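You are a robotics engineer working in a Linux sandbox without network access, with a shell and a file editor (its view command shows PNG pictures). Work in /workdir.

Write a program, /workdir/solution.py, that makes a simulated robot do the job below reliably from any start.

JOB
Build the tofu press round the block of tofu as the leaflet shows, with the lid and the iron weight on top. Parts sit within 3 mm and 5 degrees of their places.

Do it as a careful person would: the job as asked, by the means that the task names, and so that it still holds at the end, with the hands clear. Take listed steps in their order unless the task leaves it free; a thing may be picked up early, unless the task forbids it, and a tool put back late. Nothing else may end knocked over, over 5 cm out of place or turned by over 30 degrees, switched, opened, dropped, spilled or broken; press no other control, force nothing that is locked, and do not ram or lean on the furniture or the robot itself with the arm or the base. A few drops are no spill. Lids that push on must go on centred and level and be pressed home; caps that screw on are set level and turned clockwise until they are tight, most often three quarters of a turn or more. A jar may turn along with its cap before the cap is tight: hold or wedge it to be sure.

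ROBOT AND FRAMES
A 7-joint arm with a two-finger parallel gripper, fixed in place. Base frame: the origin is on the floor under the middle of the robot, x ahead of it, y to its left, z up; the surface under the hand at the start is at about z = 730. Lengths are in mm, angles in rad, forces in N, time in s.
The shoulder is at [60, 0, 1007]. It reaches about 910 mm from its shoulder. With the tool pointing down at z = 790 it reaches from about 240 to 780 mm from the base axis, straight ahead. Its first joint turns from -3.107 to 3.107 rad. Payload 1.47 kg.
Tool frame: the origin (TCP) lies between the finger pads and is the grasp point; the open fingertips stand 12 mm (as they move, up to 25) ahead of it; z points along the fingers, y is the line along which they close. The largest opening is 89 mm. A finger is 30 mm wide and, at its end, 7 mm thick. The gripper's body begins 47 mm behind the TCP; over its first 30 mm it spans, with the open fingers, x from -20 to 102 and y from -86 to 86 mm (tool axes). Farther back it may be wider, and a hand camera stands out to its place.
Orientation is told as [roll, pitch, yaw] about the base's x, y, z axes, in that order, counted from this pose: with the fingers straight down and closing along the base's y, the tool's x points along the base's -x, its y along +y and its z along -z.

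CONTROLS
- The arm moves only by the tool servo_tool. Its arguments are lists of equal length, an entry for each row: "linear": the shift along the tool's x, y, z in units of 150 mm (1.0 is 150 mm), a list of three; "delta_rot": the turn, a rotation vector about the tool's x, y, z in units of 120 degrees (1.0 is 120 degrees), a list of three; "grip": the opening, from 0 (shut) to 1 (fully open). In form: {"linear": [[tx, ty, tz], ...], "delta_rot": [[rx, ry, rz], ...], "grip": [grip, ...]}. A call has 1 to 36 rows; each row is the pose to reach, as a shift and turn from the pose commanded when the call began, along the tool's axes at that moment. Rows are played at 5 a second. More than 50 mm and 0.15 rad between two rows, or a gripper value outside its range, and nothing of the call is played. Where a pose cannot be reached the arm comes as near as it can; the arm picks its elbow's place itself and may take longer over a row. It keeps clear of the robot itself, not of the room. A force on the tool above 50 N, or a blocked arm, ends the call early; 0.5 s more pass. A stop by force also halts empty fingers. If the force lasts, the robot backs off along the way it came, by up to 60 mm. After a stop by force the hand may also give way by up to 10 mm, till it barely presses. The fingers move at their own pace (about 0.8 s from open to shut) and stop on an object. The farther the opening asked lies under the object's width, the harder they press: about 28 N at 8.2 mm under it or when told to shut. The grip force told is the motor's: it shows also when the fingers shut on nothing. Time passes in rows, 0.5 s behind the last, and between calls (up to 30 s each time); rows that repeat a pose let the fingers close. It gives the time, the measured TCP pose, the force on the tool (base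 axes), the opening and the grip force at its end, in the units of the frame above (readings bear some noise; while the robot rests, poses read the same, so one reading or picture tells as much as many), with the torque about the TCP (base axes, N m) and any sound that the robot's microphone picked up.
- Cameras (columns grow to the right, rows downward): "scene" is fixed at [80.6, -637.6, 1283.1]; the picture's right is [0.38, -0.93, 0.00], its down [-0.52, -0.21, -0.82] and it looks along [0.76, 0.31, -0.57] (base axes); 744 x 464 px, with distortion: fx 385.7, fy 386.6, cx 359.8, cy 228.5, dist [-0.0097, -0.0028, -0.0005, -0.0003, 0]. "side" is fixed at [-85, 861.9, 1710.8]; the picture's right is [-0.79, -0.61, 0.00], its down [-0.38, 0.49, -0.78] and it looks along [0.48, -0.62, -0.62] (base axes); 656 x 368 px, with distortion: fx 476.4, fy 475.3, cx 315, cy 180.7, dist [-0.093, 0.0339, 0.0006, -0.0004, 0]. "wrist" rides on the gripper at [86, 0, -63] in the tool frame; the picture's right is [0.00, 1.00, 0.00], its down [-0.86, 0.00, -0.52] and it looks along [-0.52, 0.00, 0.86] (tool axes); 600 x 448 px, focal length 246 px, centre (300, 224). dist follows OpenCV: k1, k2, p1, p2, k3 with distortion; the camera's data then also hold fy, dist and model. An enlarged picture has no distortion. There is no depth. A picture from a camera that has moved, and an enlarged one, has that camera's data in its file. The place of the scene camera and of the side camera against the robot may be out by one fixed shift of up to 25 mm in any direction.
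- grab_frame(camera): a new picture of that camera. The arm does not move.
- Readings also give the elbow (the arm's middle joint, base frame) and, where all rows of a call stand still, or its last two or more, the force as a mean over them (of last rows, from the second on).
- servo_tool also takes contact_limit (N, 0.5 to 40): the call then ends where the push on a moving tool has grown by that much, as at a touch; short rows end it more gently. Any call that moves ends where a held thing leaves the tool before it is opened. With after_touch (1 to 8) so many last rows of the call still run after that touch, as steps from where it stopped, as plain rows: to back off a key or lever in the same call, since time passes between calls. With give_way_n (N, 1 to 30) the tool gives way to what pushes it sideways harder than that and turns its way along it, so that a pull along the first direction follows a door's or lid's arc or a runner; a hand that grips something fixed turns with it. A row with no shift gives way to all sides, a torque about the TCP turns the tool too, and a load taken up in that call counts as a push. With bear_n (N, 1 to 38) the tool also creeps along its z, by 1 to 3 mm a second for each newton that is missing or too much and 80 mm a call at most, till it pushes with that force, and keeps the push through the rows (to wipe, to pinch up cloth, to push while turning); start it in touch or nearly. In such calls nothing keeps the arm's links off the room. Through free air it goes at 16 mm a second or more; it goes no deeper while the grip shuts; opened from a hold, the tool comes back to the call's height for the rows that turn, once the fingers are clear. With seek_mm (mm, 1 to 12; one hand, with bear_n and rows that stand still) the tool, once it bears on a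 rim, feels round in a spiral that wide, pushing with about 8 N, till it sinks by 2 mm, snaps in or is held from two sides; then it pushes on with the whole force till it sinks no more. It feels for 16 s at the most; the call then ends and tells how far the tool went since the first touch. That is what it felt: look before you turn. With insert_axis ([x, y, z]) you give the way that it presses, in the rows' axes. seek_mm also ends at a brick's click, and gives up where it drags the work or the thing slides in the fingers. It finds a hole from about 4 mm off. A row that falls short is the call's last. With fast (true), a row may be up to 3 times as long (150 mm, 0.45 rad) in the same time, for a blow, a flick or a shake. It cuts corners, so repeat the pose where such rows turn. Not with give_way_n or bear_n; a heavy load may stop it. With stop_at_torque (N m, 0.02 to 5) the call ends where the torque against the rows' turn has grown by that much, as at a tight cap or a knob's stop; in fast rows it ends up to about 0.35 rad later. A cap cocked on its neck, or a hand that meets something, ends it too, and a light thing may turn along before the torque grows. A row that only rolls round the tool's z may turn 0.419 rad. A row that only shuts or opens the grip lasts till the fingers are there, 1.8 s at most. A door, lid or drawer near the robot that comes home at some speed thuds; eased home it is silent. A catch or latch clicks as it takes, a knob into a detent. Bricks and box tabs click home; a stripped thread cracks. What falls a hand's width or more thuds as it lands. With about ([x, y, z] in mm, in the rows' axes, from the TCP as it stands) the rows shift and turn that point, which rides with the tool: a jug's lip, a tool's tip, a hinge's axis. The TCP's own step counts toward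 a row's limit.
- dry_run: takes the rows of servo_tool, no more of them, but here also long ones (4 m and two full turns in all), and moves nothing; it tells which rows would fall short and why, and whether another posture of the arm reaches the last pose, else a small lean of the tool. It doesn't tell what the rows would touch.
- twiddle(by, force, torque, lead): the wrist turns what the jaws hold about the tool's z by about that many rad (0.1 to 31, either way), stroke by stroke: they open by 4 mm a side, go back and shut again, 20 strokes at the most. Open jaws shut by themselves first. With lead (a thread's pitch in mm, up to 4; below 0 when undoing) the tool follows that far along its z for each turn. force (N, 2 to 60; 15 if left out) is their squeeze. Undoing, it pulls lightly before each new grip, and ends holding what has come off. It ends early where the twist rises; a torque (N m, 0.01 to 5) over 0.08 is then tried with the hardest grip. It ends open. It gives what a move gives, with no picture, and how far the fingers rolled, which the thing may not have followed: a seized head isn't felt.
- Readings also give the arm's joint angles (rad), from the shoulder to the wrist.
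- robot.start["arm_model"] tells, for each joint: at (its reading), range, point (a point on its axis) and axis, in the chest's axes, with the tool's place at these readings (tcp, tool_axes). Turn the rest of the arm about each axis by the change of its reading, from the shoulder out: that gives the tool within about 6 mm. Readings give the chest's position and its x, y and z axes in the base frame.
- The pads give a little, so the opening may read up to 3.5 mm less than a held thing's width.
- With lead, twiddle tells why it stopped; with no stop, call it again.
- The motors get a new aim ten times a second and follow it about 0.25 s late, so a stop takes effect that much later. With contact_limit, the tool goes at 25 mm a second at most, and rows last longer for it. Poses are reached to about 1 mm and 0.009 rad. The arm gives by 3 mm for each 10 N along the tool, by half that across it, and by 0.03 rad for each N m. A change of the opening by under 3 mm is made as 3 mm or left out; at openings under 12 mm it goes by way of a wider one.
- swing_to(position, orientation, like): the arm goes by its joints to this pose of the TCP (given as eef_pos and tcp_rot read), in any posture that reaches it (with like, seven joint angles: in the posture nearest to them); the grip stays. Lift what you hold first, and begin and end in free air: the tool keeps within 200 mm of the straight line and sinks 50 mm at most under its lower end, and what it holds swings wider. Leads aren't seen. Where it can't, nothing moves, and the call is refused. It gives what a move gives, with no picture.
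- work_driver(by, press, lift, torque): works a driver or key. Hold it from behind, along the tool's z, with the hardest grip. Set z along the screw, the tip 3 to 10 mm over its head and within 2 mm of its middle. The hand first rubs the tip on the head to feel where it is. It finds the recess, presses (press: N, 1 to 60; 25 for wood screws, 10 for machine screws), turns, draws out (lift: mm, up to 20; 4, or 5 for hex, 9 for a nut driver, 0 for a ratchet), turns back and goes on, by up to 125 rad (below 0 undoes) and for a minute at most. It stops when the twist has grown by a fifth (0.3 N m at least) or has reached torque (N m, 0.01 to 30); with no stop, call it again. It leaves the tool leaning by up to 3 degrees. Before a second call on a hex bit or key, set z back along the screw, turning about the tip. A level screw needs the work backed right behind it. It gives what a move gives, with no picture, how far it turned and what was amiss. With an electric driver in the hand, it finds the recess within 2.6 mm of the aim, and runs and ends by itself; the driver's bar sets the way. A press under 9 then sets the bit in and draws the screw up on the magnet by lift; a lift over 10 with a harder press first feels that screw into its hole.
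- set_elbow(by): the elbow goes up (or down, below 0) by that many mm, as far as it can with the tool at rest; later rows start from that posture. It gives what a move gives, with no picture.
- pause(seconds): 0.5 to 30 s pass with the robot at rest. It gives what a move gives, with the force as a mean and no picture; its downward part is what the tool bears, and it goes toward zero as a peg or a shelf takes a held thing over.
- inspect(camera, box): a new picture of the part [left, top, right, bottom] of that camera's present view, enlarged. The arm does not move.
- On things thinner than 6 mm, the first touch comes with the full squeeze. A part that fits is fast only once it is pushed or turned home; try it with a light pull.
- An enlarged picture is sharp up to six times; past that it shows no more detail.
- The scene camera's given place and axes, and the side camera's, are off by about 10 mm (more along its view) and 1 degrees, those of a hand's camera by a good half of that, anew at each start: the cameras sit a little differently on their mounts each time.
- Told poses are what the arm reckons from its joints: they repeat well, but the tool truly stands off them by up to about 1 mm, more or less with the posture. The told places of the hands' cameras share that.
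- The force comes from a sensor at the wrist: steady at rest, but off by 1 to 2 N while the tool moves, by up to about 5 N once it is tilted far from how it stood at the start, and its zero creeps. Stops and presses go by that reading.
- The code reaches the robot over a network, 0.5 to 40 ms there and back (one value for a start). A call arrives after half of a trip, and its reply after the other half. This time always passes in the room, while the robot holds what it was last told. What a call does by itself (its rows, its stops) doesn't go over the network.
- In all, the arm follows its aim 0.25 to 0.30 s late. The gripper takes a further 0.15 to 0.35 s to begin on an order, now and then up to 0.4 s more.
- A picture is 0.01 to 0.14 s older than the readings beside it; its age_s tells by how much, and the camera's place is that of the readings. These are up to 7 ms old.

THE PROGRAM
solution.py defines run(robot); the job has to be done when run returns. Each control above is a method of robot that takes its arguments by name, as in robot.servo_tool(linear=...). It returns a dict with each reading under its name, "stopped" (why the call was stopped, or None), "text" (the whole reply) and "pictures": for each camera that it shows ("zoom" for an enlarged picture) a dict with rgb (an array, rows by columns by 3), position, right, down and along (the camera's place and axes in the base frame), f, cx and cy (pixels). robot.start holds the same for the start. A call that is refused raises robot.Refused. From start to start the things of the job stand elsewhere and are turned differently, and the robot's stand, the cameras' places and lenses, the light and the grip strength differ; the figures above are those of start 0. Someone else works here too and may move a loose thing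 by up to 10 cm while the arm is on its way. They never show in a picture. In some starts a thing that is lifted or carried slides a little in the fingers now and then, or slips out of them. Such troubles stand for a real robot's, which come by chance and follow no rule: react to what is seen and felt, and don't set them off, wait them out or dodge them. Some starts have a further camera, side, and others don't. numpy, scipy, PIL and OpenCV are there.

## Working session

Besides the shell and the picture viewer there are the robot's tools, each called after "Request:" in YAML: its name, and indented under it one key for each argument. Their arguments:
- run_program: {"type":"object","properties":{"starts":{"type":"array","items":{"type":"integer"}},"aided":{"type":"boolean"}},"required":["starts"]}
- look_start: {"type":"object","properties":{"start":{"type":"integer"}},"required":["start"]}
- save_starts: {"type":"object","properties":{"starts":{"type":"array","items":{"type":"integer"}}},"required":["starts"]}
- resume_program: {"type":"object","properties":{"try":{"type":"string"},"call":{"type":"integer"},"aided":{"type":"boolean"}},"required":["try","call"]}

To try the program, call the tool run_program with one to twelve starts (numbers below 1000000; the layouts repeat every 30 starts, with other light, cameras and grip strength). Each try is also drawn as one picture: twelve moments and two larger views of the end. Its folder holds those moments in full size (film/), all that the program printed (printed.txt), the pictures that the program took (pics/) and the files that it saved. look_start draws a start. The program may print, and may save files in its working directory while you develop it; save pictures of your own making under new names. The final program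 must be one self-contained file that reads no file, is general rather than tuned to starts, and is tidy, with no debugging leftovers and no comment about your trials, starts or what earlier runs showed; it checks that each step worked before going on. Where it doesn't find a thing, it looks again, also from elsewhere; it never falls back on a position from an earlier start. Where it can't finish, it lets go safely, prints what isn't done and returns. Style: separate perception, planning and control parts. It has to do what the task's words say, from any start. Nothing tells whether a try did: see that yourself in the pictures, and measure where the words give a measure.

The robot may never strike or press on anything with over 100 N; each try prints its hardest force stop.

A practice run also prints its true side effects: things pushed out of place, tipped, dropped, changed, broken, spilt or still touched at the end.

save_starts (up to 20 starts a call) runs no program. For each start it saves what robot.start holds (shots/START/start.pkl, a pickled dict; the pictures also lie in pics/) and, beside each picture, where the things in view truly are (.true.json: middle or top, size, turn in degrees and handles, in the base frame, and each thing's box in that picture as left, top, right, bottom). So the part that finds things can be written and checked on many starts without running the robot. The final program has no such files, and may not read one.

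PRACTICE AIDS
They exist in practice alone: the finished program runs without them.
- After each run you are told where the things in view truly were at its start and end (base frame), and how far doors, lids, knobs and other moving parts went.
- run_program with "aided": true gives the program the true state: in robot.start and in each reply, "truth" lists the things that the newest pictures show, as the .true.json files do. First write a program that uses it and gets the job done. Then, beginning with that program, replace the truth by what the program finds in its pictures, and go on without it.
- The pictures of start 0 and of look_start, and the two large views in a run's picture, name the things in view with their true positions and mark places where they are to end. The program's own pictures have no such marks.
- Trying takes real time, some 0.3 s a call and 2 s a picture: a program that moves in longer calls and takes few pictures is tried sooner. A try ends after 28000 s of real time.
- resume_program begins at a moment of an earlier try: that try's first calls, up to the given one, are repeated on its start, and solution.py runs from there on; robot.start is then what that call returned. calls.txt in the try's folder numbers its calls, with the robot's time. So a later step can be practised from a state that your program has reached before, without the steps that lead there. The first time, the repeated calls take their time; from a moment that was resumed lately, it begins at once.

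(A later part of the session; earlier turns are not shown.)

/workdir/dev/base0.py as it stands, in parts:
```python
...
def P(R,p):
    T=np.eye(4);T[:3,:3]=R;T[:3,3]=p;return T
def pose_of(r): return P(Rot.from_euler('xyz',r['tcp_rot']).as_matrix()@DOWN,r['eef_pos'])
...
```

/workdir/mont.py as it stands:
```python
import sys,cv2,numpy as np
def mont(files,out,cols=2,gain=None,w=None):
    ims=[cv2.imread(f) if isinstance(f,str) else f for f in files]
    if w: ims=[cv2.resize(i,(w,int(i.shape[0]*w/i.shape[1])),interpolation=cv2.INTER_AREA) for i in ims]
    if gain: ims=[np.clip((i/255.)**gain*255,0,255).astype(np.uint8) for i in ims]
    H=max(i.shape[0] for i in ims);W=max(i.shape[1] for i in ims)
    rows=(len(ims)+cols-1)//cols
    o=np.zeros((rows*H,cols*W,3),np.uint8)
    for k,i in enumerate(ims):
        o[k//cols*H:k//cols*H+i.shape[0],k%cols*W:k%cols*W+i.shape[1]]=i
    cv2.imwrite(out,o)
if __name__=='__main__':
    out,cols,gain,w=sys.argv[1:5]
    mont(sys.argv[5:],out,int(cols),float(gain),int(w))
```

View /workdir/pics/a.png

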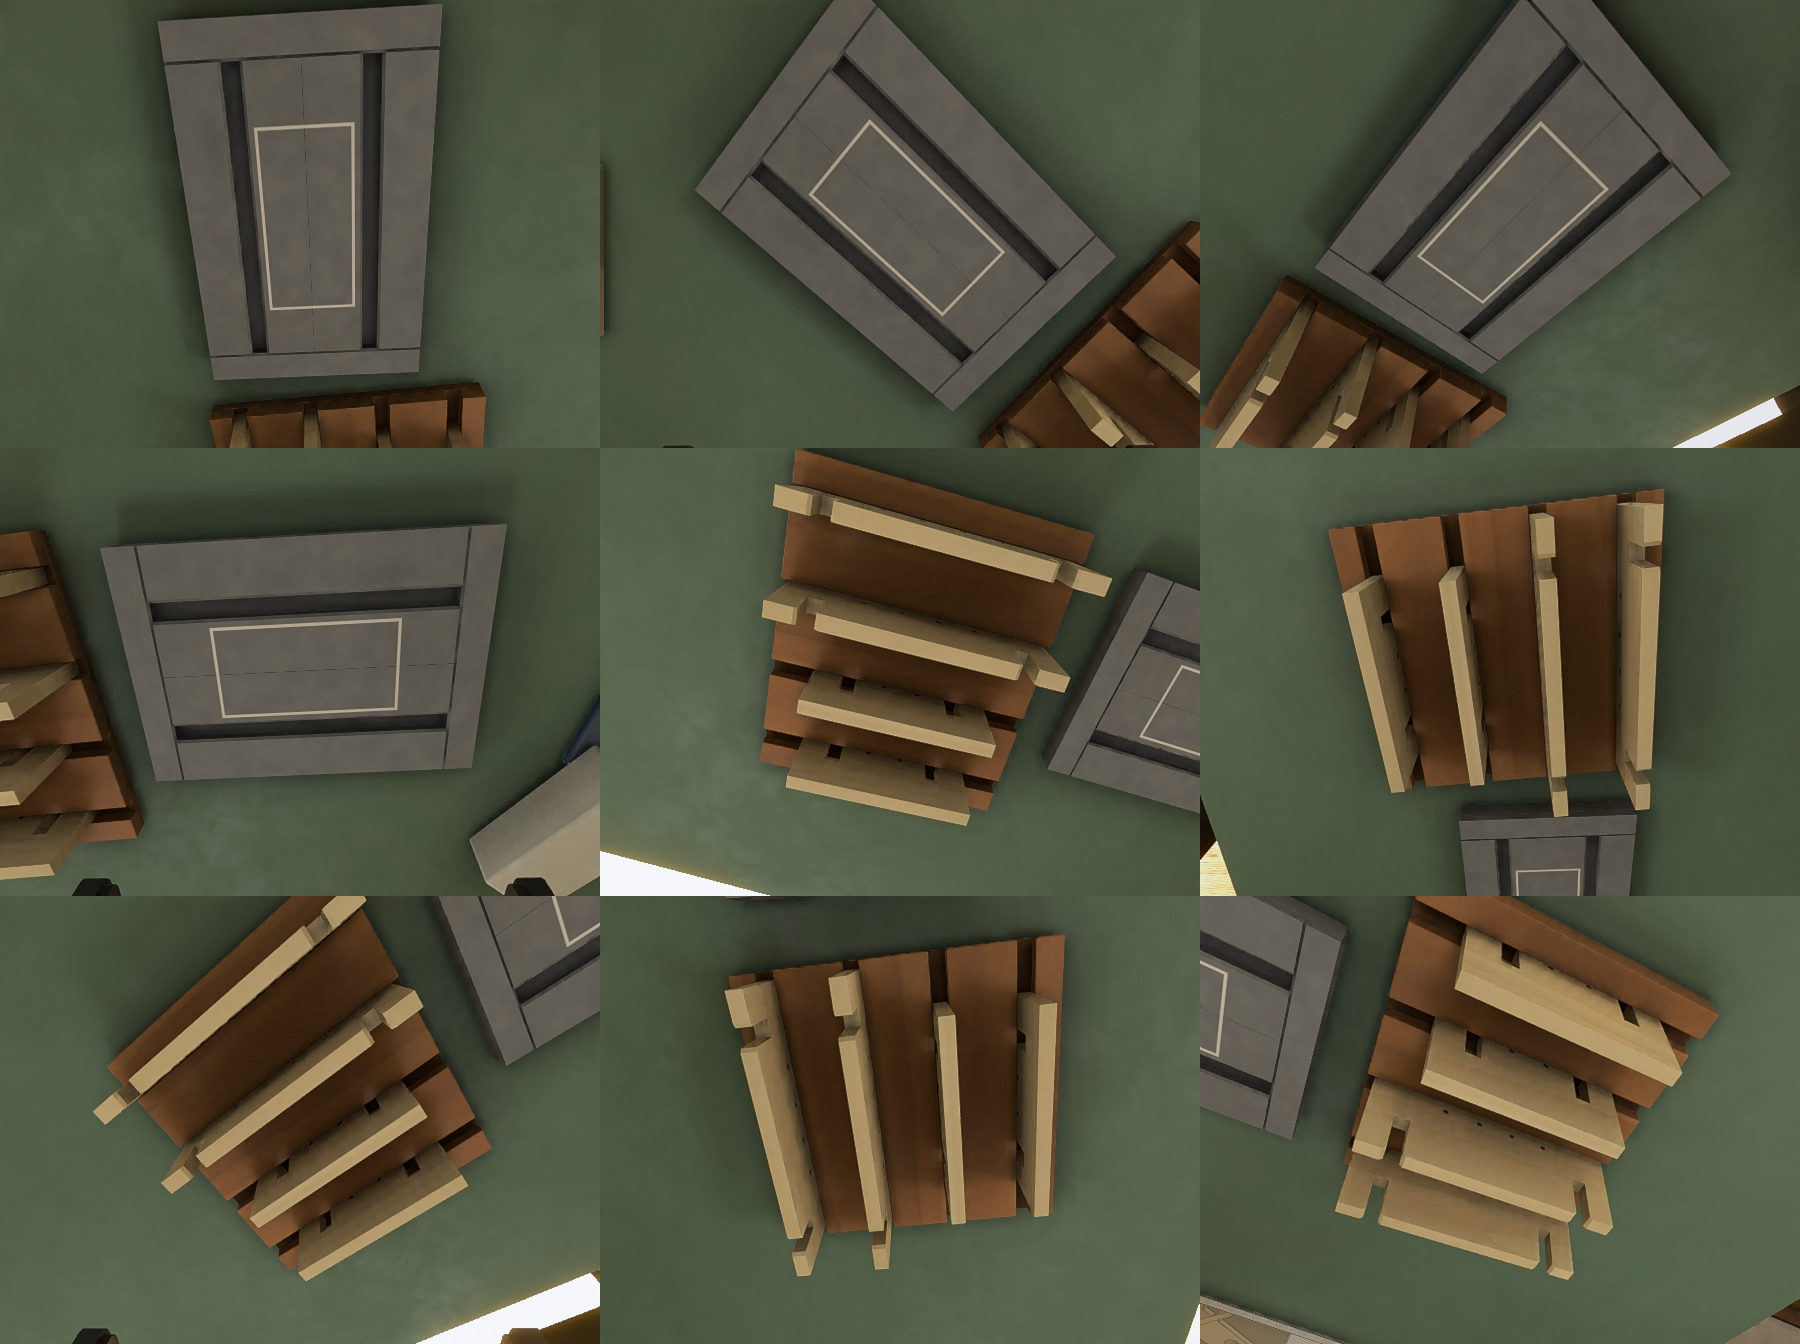

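View /workdir/pics/b.png

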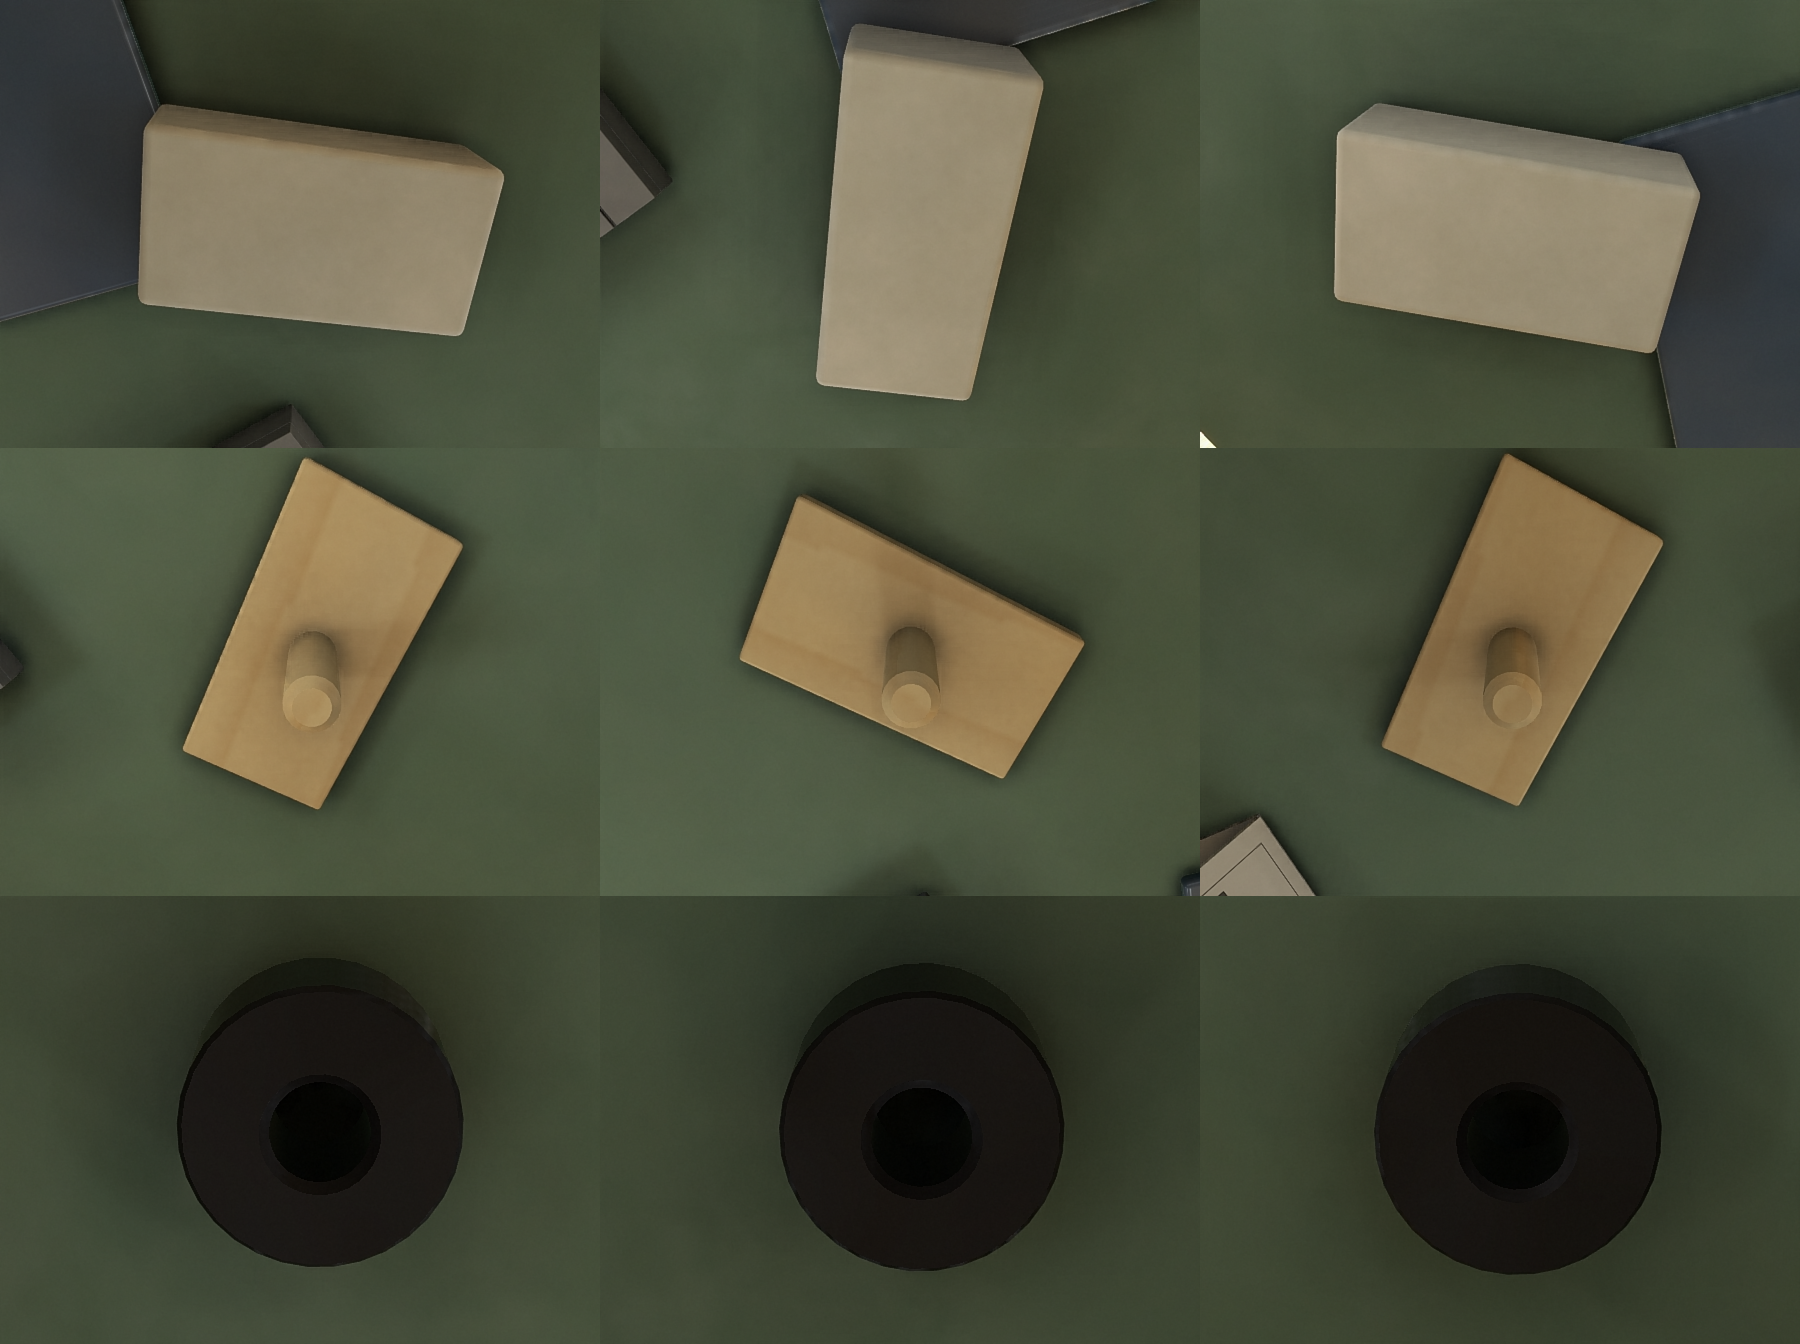

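```bash
cd /workdir; python3 - <<'E'
import pickle,cv2,sys
sys.path.insert(0,'dev')
from base0 import *
L=pickle.load(open('runs/003_start9/log.pkl','rb'))
for l in L:
    p=l['pic'];T=pose_of(l['read']);C=P(np.array([p['right'],p['down'],p['along']]).T,p['position'])
    M=np.linalg.inv(T)@C
    if l['tag']!='full' or l is L[0] or l is L[2]: print(l['tag'],M[:3,3],Rot.from_matrix(M[:3,:3]).as_euler('ZYX',degrees=True),p['position'],p['f'],p['cx'],p['cy'],p['age_s'])
print(L[0]['rep'].keys(), L[0]['rep']['text'][:300])
E
sed -n 1,14p runs/003_start9/calls.txt >/dev/null; stat -c '%y %n' runs/003_start9/solution.py runs/003_start9/film.png runs/003_start9/pics/00[034]*png solution.py
```

```text
full [ 86.8     0.394 -62.399] [ 89.903  -0.073 -31.035] [ 551.   -20.1 1070.4] 245.9 300.0 224.0 0.042
slab [ 86.8     0.394 -62.499] [ 89.908  -0.091 -31.038] [ 551.   -20.1 1070.5] 556.4 302.3 366.5 0.029
full [ 86.428  -0.059 -62.532] [ 89.877  -0.088 -31.059] [ 530.9   56.5 1055.2] 245.9 300.0 224.0 0.042
slab [ 86.428  -0.059 -62.532] [ 89.864  -0.096 -31.07 ] [ 530.9   56.5 1055.2] 505.4 300.0 353.5 0.028
slab [ 86.135   0.404 -62.44 ] [ 89.916   0.092 -31.007] [ 651.3  -24.7 1019.3] 503.1 301.0 355.9 0.043
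slab [ 85.849   0.246 -62.157] [ 90.003   0.093 -31.134] [ 631.4   75.4 1023.8] 472.9 303.8 344.2 0.02
slab [ 85.5    -0.386 -62.43 ] [ 89.905   0.052 -31.274] [ 571.7   97.4 1085.6] 559.3 298.9 366.1 0.019
slab [ 86.013  -0.727 -62.455] [ 89.893   0.023 -31.31 ] [ 551.6  157.1 1023. ] 470.8 300.0 346.5 0.046
slab [ 86.433  -0.446 -62.612] [ 89.92   -0.063 -31.157] [ 472.1  210.1 1046.3] 553.6 300.0 369.2 0.045
slab [ 85.539   0.291 -62.469] [ 89.902   0.137 -31.142] [ 547.5   76.7 1155.8] 675.9 294.5 401.3 0.019
rack [ 85.771   0.619 -62.659] [ 89.953   0.153 -31.153] [ 605.9  334.3 1089.8] 514.8 300.0 358.0 0.035
rack [ 86.126  -0.421 -62.129] [ 89.949  -0.031 -31.312] [ 516.7  397.4 1091.6] 517.3 303.2 357.6 0.037
rack [ 86.109   0.51  -62.531] [ 89.938   0.088 -31.099] [ 591.4  258.1 1062.1] 468.8 301.0 347.0 0.021
rack [ 86.426   0.383 -62.428] [ 89.925  -0.099 -31.098] [ 515.6  206.8 1090.5] 514.8 301.0 355.9 0.032
rack [ 86.89   -0.16  -62.573] [ 89.936  -0.08  -31.115] [ 356.6  208.6 1048.3] 517.3 301.1 357.6 0.018
firm [ 86.592   0.316 -62.102] [ 89.932  -0.    -31.024] [ 397.2 -166.7  998. ] 729.6 298.5 409.4 0.035
firm [ 86.109   0.746 -62.1  ] [ 89.95    0.063 -31.077] [ 496.3 -139.4  998.7] 734.5 301.5 415.1 0.02
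firm [ 85.608  -0.102 -62.471] [ 89.999   0.014 -31.204] [469.7 -40.  997.5] 729.6 300.0 412.4 0.047
pressing [ 85.957  -0.275 -62.244] [ 89.956   0.109 -31.207] [ 761.6  -15.5 1002.9] 724.8 304.4 418.5 0.038
pressing [ 86.145   0.465 -62.331] [ 89.901   0.124 -31.126] [ 787.3 -112.5 1004.8] 734.5 295.5 412.2 0.023
pressing [ 86.876   0.118 -62.027] [ 89.881  -0.046 -31.094] [ 688.2 -139.3 1004.9] 734.5 301.5 412.2 0.027
iron [ 86.378   0.13  -62.3  ] [ 89.887   0.002 -31.011] [ 648.2 -379.5  983. ] 1210.7 297.5 531.7 0.025
iron [ 86.179   0.507 -62.274] [ 89.966   0.148 -31.136] [ 746.9 -352.7  984.1] 1210.7 300.0 536.6 0.02
iron [ 85.769  -0.162 -62.458] [ 89.957   0.062 -31.228] [ 720.1 -252.3  984.6] 1224.2 302.5 537.6 0.038
dict_keys(['stopped', 'text', 'taken', 'truth']) taken
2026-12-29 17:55:37.660793622 +0000 runs/003_start9/solution.py
1970-01-01 00:00:00.000000000 +0000 runs/003_start9/film.png
1970-01-01 00:00:00.000000000 +0000 runs/003_start9/pics/000_scene.png
1970-01-01 00:00:00.000000000 +0000 runs/003_start9/pics/000_side.png
1970-01-01 00:00:00.000000000 +0000 runs/003_start9/pics/000_wrist.png
1970-01-01 00:00:00.000000000 +0000 runs/003_start9/pics/003_wrist.png
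1970-01-01 00:00:00.000000000 +0000 runs/003_start9/pics/004_zoom.png
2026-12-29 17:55:21.658852986 +0000 solution.py
```

```bash
cd /workdir; python3 - <<'E'
import pickle,cv2,sys
sys.path.insert(0,'dev')
from base0 import *
from scipy.optimize import least_squares
L=[l for l in pickle.load(open('runs/003_start9/log.pkl','rb')) if l['tag']!='full']
Ts=[pose_of(l['read']) for l in L];Cs=[P(np.array([p['right'],p['down'],p['along']]).T,p['position']) for p in (l['pic'] for l in L)]
def res(x):
    M=P(Rot.from_euler('ZYX',x[3:6],degrees=True).as_matrix(),x[:3]);o=[]
    for T,C in zip(Ts,Cs):
        T2=C@np.linalg.inv(M)
        o.append(np.r_[T2[:3,3]-T[:3,3]-x[6:9],(Rot.from_matrix(T2[:3,:3]@T[:3,:3].T).as_rotvec()*1000-x[9:12])])
    return np.array(o).ravel()
r=least_squares(res,[86,0,-62,90,0,-31]+[0]*6);print(r.x);print(r.fun.reshape(-1,6).round(2))
E
```

```text
[ 86.247   0.016 -63.344  89.943   0.002 -31.148  -0.409  -0.409  -1.006  -1.891  -0.055   0.199]
[[ 0.07 -0.27 -0.   -0.02 -1.56  0.42]
 [ 0.14  0.04  0.16 -0.06  0.02  1.48]
 [-0.1   0.17 -0.1  -0.87 -0.68  0.57]
 [ 0.03  0.16 -0.2   0.3  -0.19 -1.25]
 [-0.31  0.11  0.12 -0.36  0.91  0.28]
 [-0.24 -0.    0.37 -0.93 -0.31  0.7 ]
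 [-0.03  0.18  0.26  1.15  1.01 -0.05]
 [-0.   -0.07 -0.05 -0.57 -0.07 -0.21]
 [ 0.21 -0.46  0.33 -0.63 -0.76 -0.37]
 [-0.07  0.11  0.04 -0.98  0.61 -0.3 ]
 [ 0.04 -0.07  0.13  0.16  0.08 -0.1 ]
 [ 0.13  0.18  0.02  1.02 -1.7   0.11]
 [ 0.18 -0.01  0.02  0.4  -0.15 -0.51]
 [-0.1   0.15 -0.43  0.    1.11 -0.02]
 [-0.03 -0.24 -0.35  0.35 -0.49 -0.32]
 [-0.1  -0.11  0.22  0.94  0.35 -1.18]
 [ 0.06  0.2   0.    0.05 -1.04 -0.41]
 [ 0.02 -0.1  -0.05 -0.14  0.81  0.53]
 [-0.06 -0.12 -0.4   0.67 -0.19  0.89]
 [ 0.1   0.26 -0.25 -0.18  1.24  0.77]
 [ 0.05 -0.1  -0.08 -0.42  1.15 -0.59]
 [ 0.01 -0.02  0.25  0.15 -0.16 -0.44]]
```

```bash
mkdir -p /workdir/parts; cd /workdir; cat > parts/10_geometry.py <<'E'
"""Builds the tofu press as its leaflet shows.

Order: tofu on the slab's mark, long boards into the grooves, short boards
across them, lid on the tofu, ring weight over the lid's peg.

Sections: geometry, part models, perception, planning, control, the job.
Lengths are in mm and angles in rad. A pose is a 4 x 4 matrix.
"""
import itertools

import cv2
import numpy as np
from scipy import ndimage
from scipy.spatial.transform import Rotation

# =============================================================================
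# Geometry
# =============================================================================

X, Y, Z = np.eye(3)
TOOL_DOWN = np.diag([-1.0, 1.0, -1.0])
TABLE_Z = 730.0
deg = np.radians


def rotation(vector):
    return cv2.Rodrigues(np.asarray(vector, float))[0]


def rotvec(matrix):
    return Rotation.from_matrix(matrix[:3, :3]).as_rotvec()


def rigid(matrix=np.eye(3), place=(0, 0, 0)):
    pose = np.eye(4)
    pose[:3, :3] = matrix
    pose[:3, 3] = place
    return pose


def shift(x=0.0, y=0.0, z=0.0):
    return rigid(place=(x, y, z))


def turn(axis, angle):
    return rigid(rotation(axis * angle))


def level(x, y, z, yaw):
    return rigid(rotation(Z * yaw), (x, y, z))


def twist(step):
    return rigid(rotation(step[3:]), step[:3])


def untwist(pose):
    return np.r_[pose[:3, 3], rotvec(pose)]


def inverse(pose):
    return rigid(pose[:3, :3].T, -pose[:3, :3].T @ pose[:3, 3])


def carry(pose, points):
    return np.asarray(points, float) @ pose[:3, :3].T + pose[:3, 3]


def unit(vectors):
    vectors = np.asarray(vectors, float)
    return vectors / np.maximum(np.linalg.norm(vectors, axis=-1, keepdims=True), 1e-9)


def dots(a, b):
    return np.sum(a * b, axis=-1)


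def wrap(angle):
    return (angle + np.pi) % (2 * np.pi) - np.pi


def yaw_of(pose):
    return np.arctan2(pose[1, 0], pose[0, 0])


def tilt_of(pose):
    return np.arccos(np.clip(pose[2, 2], -1, 1))


def gap(a, b):
    """Distance and angle between two poses."""
    step = untwist(inverse(a) @ b)
    return np.linalg.norm(step[:3]), np.linalg.norm(step[3:])

E
cat > dev/vis0.py <<'E'
exec(open('/workdir/parts/10_geometry.py').read())
import pickle
np.set_printoptions(precision=3,suppress=True,linewidth=200)
MOUNT=rigid(rotation(Z*np.pi/2)@rotation(X*-deg(31.13)),(86.2,0,-62.5))
def told(p): return rigid(Rotation.from_matrix(np.array([p['right'],p['down'],p['along']]).T).as_matrix(),p['position'])
def proj(p,C,Xw):
    x=carry(inverse(C),Xw);return x[:,:2]/x[:,2:]*p['f']+[p['cx'],p['cy']]
def rect(p,C,T,xr,yr,s):
    xs=np.arange(xr[0],xr[1],s);ys=np.arange(yr[0],yr[1],s)
    G=np.stack(np.meshgrid(xs,ys),-1).reshape(-1,2)
    uv=proj(p,C,carry(T,np.c_[G,np.zeros(len(G))])).reshape(len(ys),len(xs),2).astype(np.float32)
    return cv2.remap(p['rgb'],uv[...,0],uv[...,1],cv2.INTER_CUBIC),xs,ys
E
cat > dev/cal0.py <<'E'
exec(open('/workdir/dev/vis0.py').read())
from scipy.optimize import least_squares
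L=pickle.load(open('/workdir/runs/003_start9/log.pkl','rb'))
V=[l['pic'] for l in L if l['tag']=='slab']
# manual route: find white rectangle corners via threshold, then calibrate with unknown size
obs=[]
S=level(551,76,756,deg(-88))
for p in V:
    g=p['rgb'][...,0].astype(np.float32)
    th=cv2.morphologyEx(g,cv2.MORPH_TOPHAT,np.ones((9,9)))
    n,lab,st,cen=cv2.connectedComponentsWithStats((th>30).astype(np.uint8))
    c=proj(p,told(p),S[None,:3,3])[0]
    k=min((k for k in range(1,n) if st[k,4]>300),key=lambda k:np.linalg.norm(cen[k]-c))
    m=cv2.dilate((lab==k).astype(np.uint8),np.ones((3,3)))>0
    v,u=np.nonzero(m);obs.append((np.c_[u,v],np.maximum(th[m]-8,0)))
def res(x,half=0.0):
    o=[]
    for p,(uv,w) in zip(V,obs):
        C=inverse(S@twist(np.r_[x[6:9],0,0,x[9]]))@told(p)@twist(x[:6])
        d=np.c_[(uv+half-[p['cx'],p['cy']])/p['f'],np.ones(len(uv))]@C[:3,:3].T
        q=C[:3,3]-d*(C[2,3]/d[:,2:])
        ex=abs(q[:,0])-x[10];ey=abs(q[:,1])-x[11]
        side=np.where(ex>ey,np.sign(q[:,0]),2*np.sign(q[:,1]));e=np.maximum(ex,ey);t=np.where(ex>ey,q[:,1],q[:,0])
        for s in(-1,1,-2,2):
            for h in(-1,1):
                k=(side==s)&(t*h>0)
                o.append(np.sum(e[k]*w[k])/(np.sum(w[k])+1e-9))
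    return np.array(o)
for half in(0,0.5):
  r=least_squares(res,[0]*10+[50,26],args=(half,),x_scale=[1,1,1,.003,.003,.003,1,1,1,.01,1,1],diff_step=None);print(r.x,np.degrees(r.x[3:6]),r.fun.std())
print(r.fun.reshape(-1,8).round(2))
pickle.dump((twist(r.x[:6]),S@twist(np.r_[r.x[6:9],0,0,r.x[9]])),open('/workdir/dev/cal9.pkl','wb'))
E
python3 dev/cal0.py
```

```text
[ 1.028  4.575 -6.501  0.006 -0.014 -0.005  0.718 -0.169 -0.338  0.014 53.142 26.136] [ 0.333 -0.828 -0.3  ] 0.14771523488504765
[ 0.734  4.275 -6.383  0.006 -0.014 -0.007  0.717 -0.169 -0.312  0.016 53.132 26.128] [ 0.336 -0.804 -0.389] 0.14625163341643152
[[-0.31 -0.27  0.15  0.15 -0.14 -0.05  0.14  0.11]
 [ 0.03  0.04 -0.05 -0.07 -0.05 -0.09  0.07  0.15]
 [ 0.18  0.24 -0.16 -0.15  0.12  0.19 -0.21 -0.3 ]
 [-0.16 -0.15  0.04  0.06 -0.18 -0.23  0.14  0.15]
 [-0.    0.01 -0.02 -0.04  0.31  0.28 -0.28 -0.26]
 [ 0.15  0.14 -0.05 -0.09 -0.    0.04  0.08  0.06]
 [ 0.17  0.19  0.06 -0.04 -0.13 -0.04  0.06  0.02]
 [-0.14 -0.12  0.11  0.09 -0.   -0.04  0.02  0.05]]
```

```bash
cd /workdir; cat > dev/t1.py <<'E'
exec(open('/workdir/dev/vis0.py').read())
from mont import mont
L=pickle.load(open('/workdir/runs/003_start9/log.pkl','rb'))
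for i in range(0,26,4):
    a,b=L[i]['pic'],L[i+1]['pic']
    s=b['f']/a['f']
    M=np.array([[s,0,b['cx']-s*a['cx']],[0,s,b['cy']-s*a['cy']]],np.float32)
    ga=cv2.cvtColor(a['rgb'],7).astype(np.float32);gb=cv2.GaussianBlur(cv2.cvtColor(b['rgb'],7).astype(np.float32),(0,0),1.5)
    w=cv2.warpAffine(ga,M,(600,448),flags=cv2.INTER_CUBIC)
    W=np.eye(2,3,dtype=np.float32);_,W=cv2.findTransformECC(w[20:-20,20:-20],gb[20:-20,20:-20],W,cv2.MOTION_AFFINE,(3,100,1e-6))
    print(round(s,2),W@[280,204,1]-[280,204],'expected if half',(s-1)*.5,W[0,0],W[1,1])
H,S=pickle.load(open('/workdir/dev/cal9.pkl','rb'))
acc=[]
for l in L:
    if l['tag']=='slab':
        p=dict(l['pic']);p['cx']-=.5;p['cy']-=.5
        im,xs,ys=rect(p,told(p)@H,S,(-115,115),(-80,80),.125);acc.append(im.astype(float))
        g=im[...,0].astype(float)
        for nm,prof,c in(('y',g[:,abs(xs-20)<25].mean(1),ys),('x',g[abs(ys-50)<8].mean(0),xs),('xg',g[abs(ys-36.5)<2].mean(0),xs)):
            d=np.gradient(prof);k=[i for i in range(1,len(d)-1) if abs(d[i])>0.8 and abs(d[i])>=abs(d[i-1]) and abs(d[i])>abs(d[i+1])]
            if len(acc) in(1,4,6):print(nm,' '.join(f"{c[i]:.1f}{'+' if d[i]>0 else '-'}" for i in k))
E
PYTHONPATH=. python3 dev/t1.py
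```

```text
Traceback (most recent call last):
  File "/workdir/dev/t1.py", line 1, in <module>
    exec(open('/workdir/dev/vis0.py').read())
    ~~~~^^^^^^^^^^^^^^^^^^^^^^^^^^^^^^^^^^^^^
  File "<string>", line 1, in <module>
  File "<string>", line 11, in <module>
ModuleNotFoundError: No module named 'cv2'
```

```bash
cd /workdir; echo $PYTHONPATH; sed -i '1i import sys;sys.path.insert(0,"/workdir")' dev/vis0.py; python3 dev/t1.py
```

```text
2.26 [0.868 0.745] expected if half 0.6313542090280602 0.99866486 0.9991595
2.05 [0.507 0.653] expected if half 0.5229768198454656 0.99908614 0.9990312
2.27 [0.57  0.433] expected if half 0.6372509150060999 0.99920696 0.9993522
2.25 [0.62 0.6 ] expected if half 0.6256608377389183 0.99985564 0.9977849
2.09 [0.251 0.729] expected if half 0.5467669784465228 0.99992305 1.0006337
1.91 [0.372 0.462] expected if half 0.453233021553477 0.99886644 1.0004207
2.1 [0.465 0.306] expected if half 0.551850345668971 0.9988848 1.0002389
y -70.6- -69.8+ -68.9- -43.6+ -42.8- -42.0+ -41.1- -39.8+ -32.2- -31.2+ -30.5- -29.9+ -29.2- -27.8- -27.0+ -26.1+ -25.2- -24.1+ -0.4- 0.4+ 24.4- 25.4+ 27.1- 28.0+ 30.1- 30.8+ 31.5- 32.4+ 41.2+ 42.1- 43.0+ 69.1+ 70.0- 71.0+
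x -104.2+ -103.2- -87.8+ -86.8- -85.2+ 85.2+ 85.9- 87.4+ 88.0- 104.4+ 105.1- 105.9+ 107.0+ 113.0-
xg -104.2+ -103.1- -87.8+ -86.8- -85.9+ -85.4+ -84.4- -82.9+ -80.9+ 85.1- 85.9+ 86.6- 87.5+ 104.2+ 105.1- 106.5+ 111.6+ 112.1-
y -69.2+ -42.5- -41.4+ -40.2- -37.6+ -30.6+ -27.9- -26.8+ -25.0- -24.0+ -0.1- 0.6+ 24.5- 25.4+ 27.1- 28.0+ 30.1- 31.1+ 32.0- 33.0+ 41.0- 41.8+ 42.5- 43.1+ 69.2+ 69.9- 70.9-
x -104.6+ -103.9- -87.8+ -87.0- -85.5+ -84.8- 85.5- 87.1+ 103.9+ 104.6-
xg -105.6- -104.6+ -103.9- -87.0- -85.9+ -85.0- 83.5+ 84.2- 85.1+ 86.0- 87.1+ 103.8+ 104.6-
y -70.0+ -69.0- -43.0- -42.0+ -41.1- -40.0+ -31.4+ -30.0+ -28.1- -27.0+ -25.2- -24.2+ -0.4- 0.4+ 24.0- 24.6- 25.2+ 26.1- 27.1- 27.9+ 30.0- 31.4- 41.1+ 42.1- 42.9+ 68.9+ 69.8-
x -104.1+ -103.2- -87.9+ -87.2- -85.9+ -85.2- 85.2- 86.8+ 104.4-
xg -104.8+ -104.2- -87.2- -86.5+ -85.8- -85.1+ -83.4+ 83.2- 84.2+ 85.8- 86.6+ 104.5- 105.5+
```

```bash
cd /workdir; cat > dev/t2.py <<'E'
exec(open('/workdir/dev/vis0.py').read())
from mont import mont
L=pickle.load(open('/workdir/runs/003_start9/log.pkl','rb'))
H,S=pickle.load(open('/workdir/dev/cal9.pkl','rb'))
def R(l,T,xr,yr,s,g=10):
    p=dict(l['pic']);p['cx']-=.5;p['cy']-=.5
    im,xs,ys=rect(p,told(p)@H,T,xr,yr,s);im=(255*(im/255.)**.6).astype(np.uint8)[...,::-1].copy()
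    for x in range(int(np.ceil(xr[0]/g))*g,xr[1],g):
        u=int((x-xr[0])/s);cv2.line(im,(u,0),(u,8),(0,255,255));cv2.putText(im,str(x),(u-8,20),0,.33,(0,255,255))
    for y in range(int(np.ceil(yr[0]/g))*g,yr[1],g):
        u=int((y-yr[0])/s);cv2.line(im,(0,u),(8,u),(0,255,255));cv2.putText(im,str(y),(10,u+3),0,.33,(0,255,255))
    return im
sl=[l for l in L if l['tag']=='slab'];rk=[l for l in L if l['tag']=='rack']
K=level(517,302,730,deg(-83.3))
ims=[R(sl[3],S,(40,110),(20,60),.1),R(sl[0],S,(40,110),(20,60),.1)]
ims+=[R(rk[4],K@shift(0,26-4.5,47)@turn(X,np.pi/2),(-95,95),(-45,45),.27)[::1],R(rk[4],K@shift(0,-78-4.5,43)@turn(X,np.pi/2),(-95,95),(-45,45),.27)]
ims+=[R(rk[0],K@shift(0,0,86),(-95,95),(10,100),.27),R(rk[1],K@shift(0,0,20),(-100,100),(-110,110),.5)]
mont(ims,'pics/a.png',2)
E
python3 dev/t2.py
```

```text
(no output)
```

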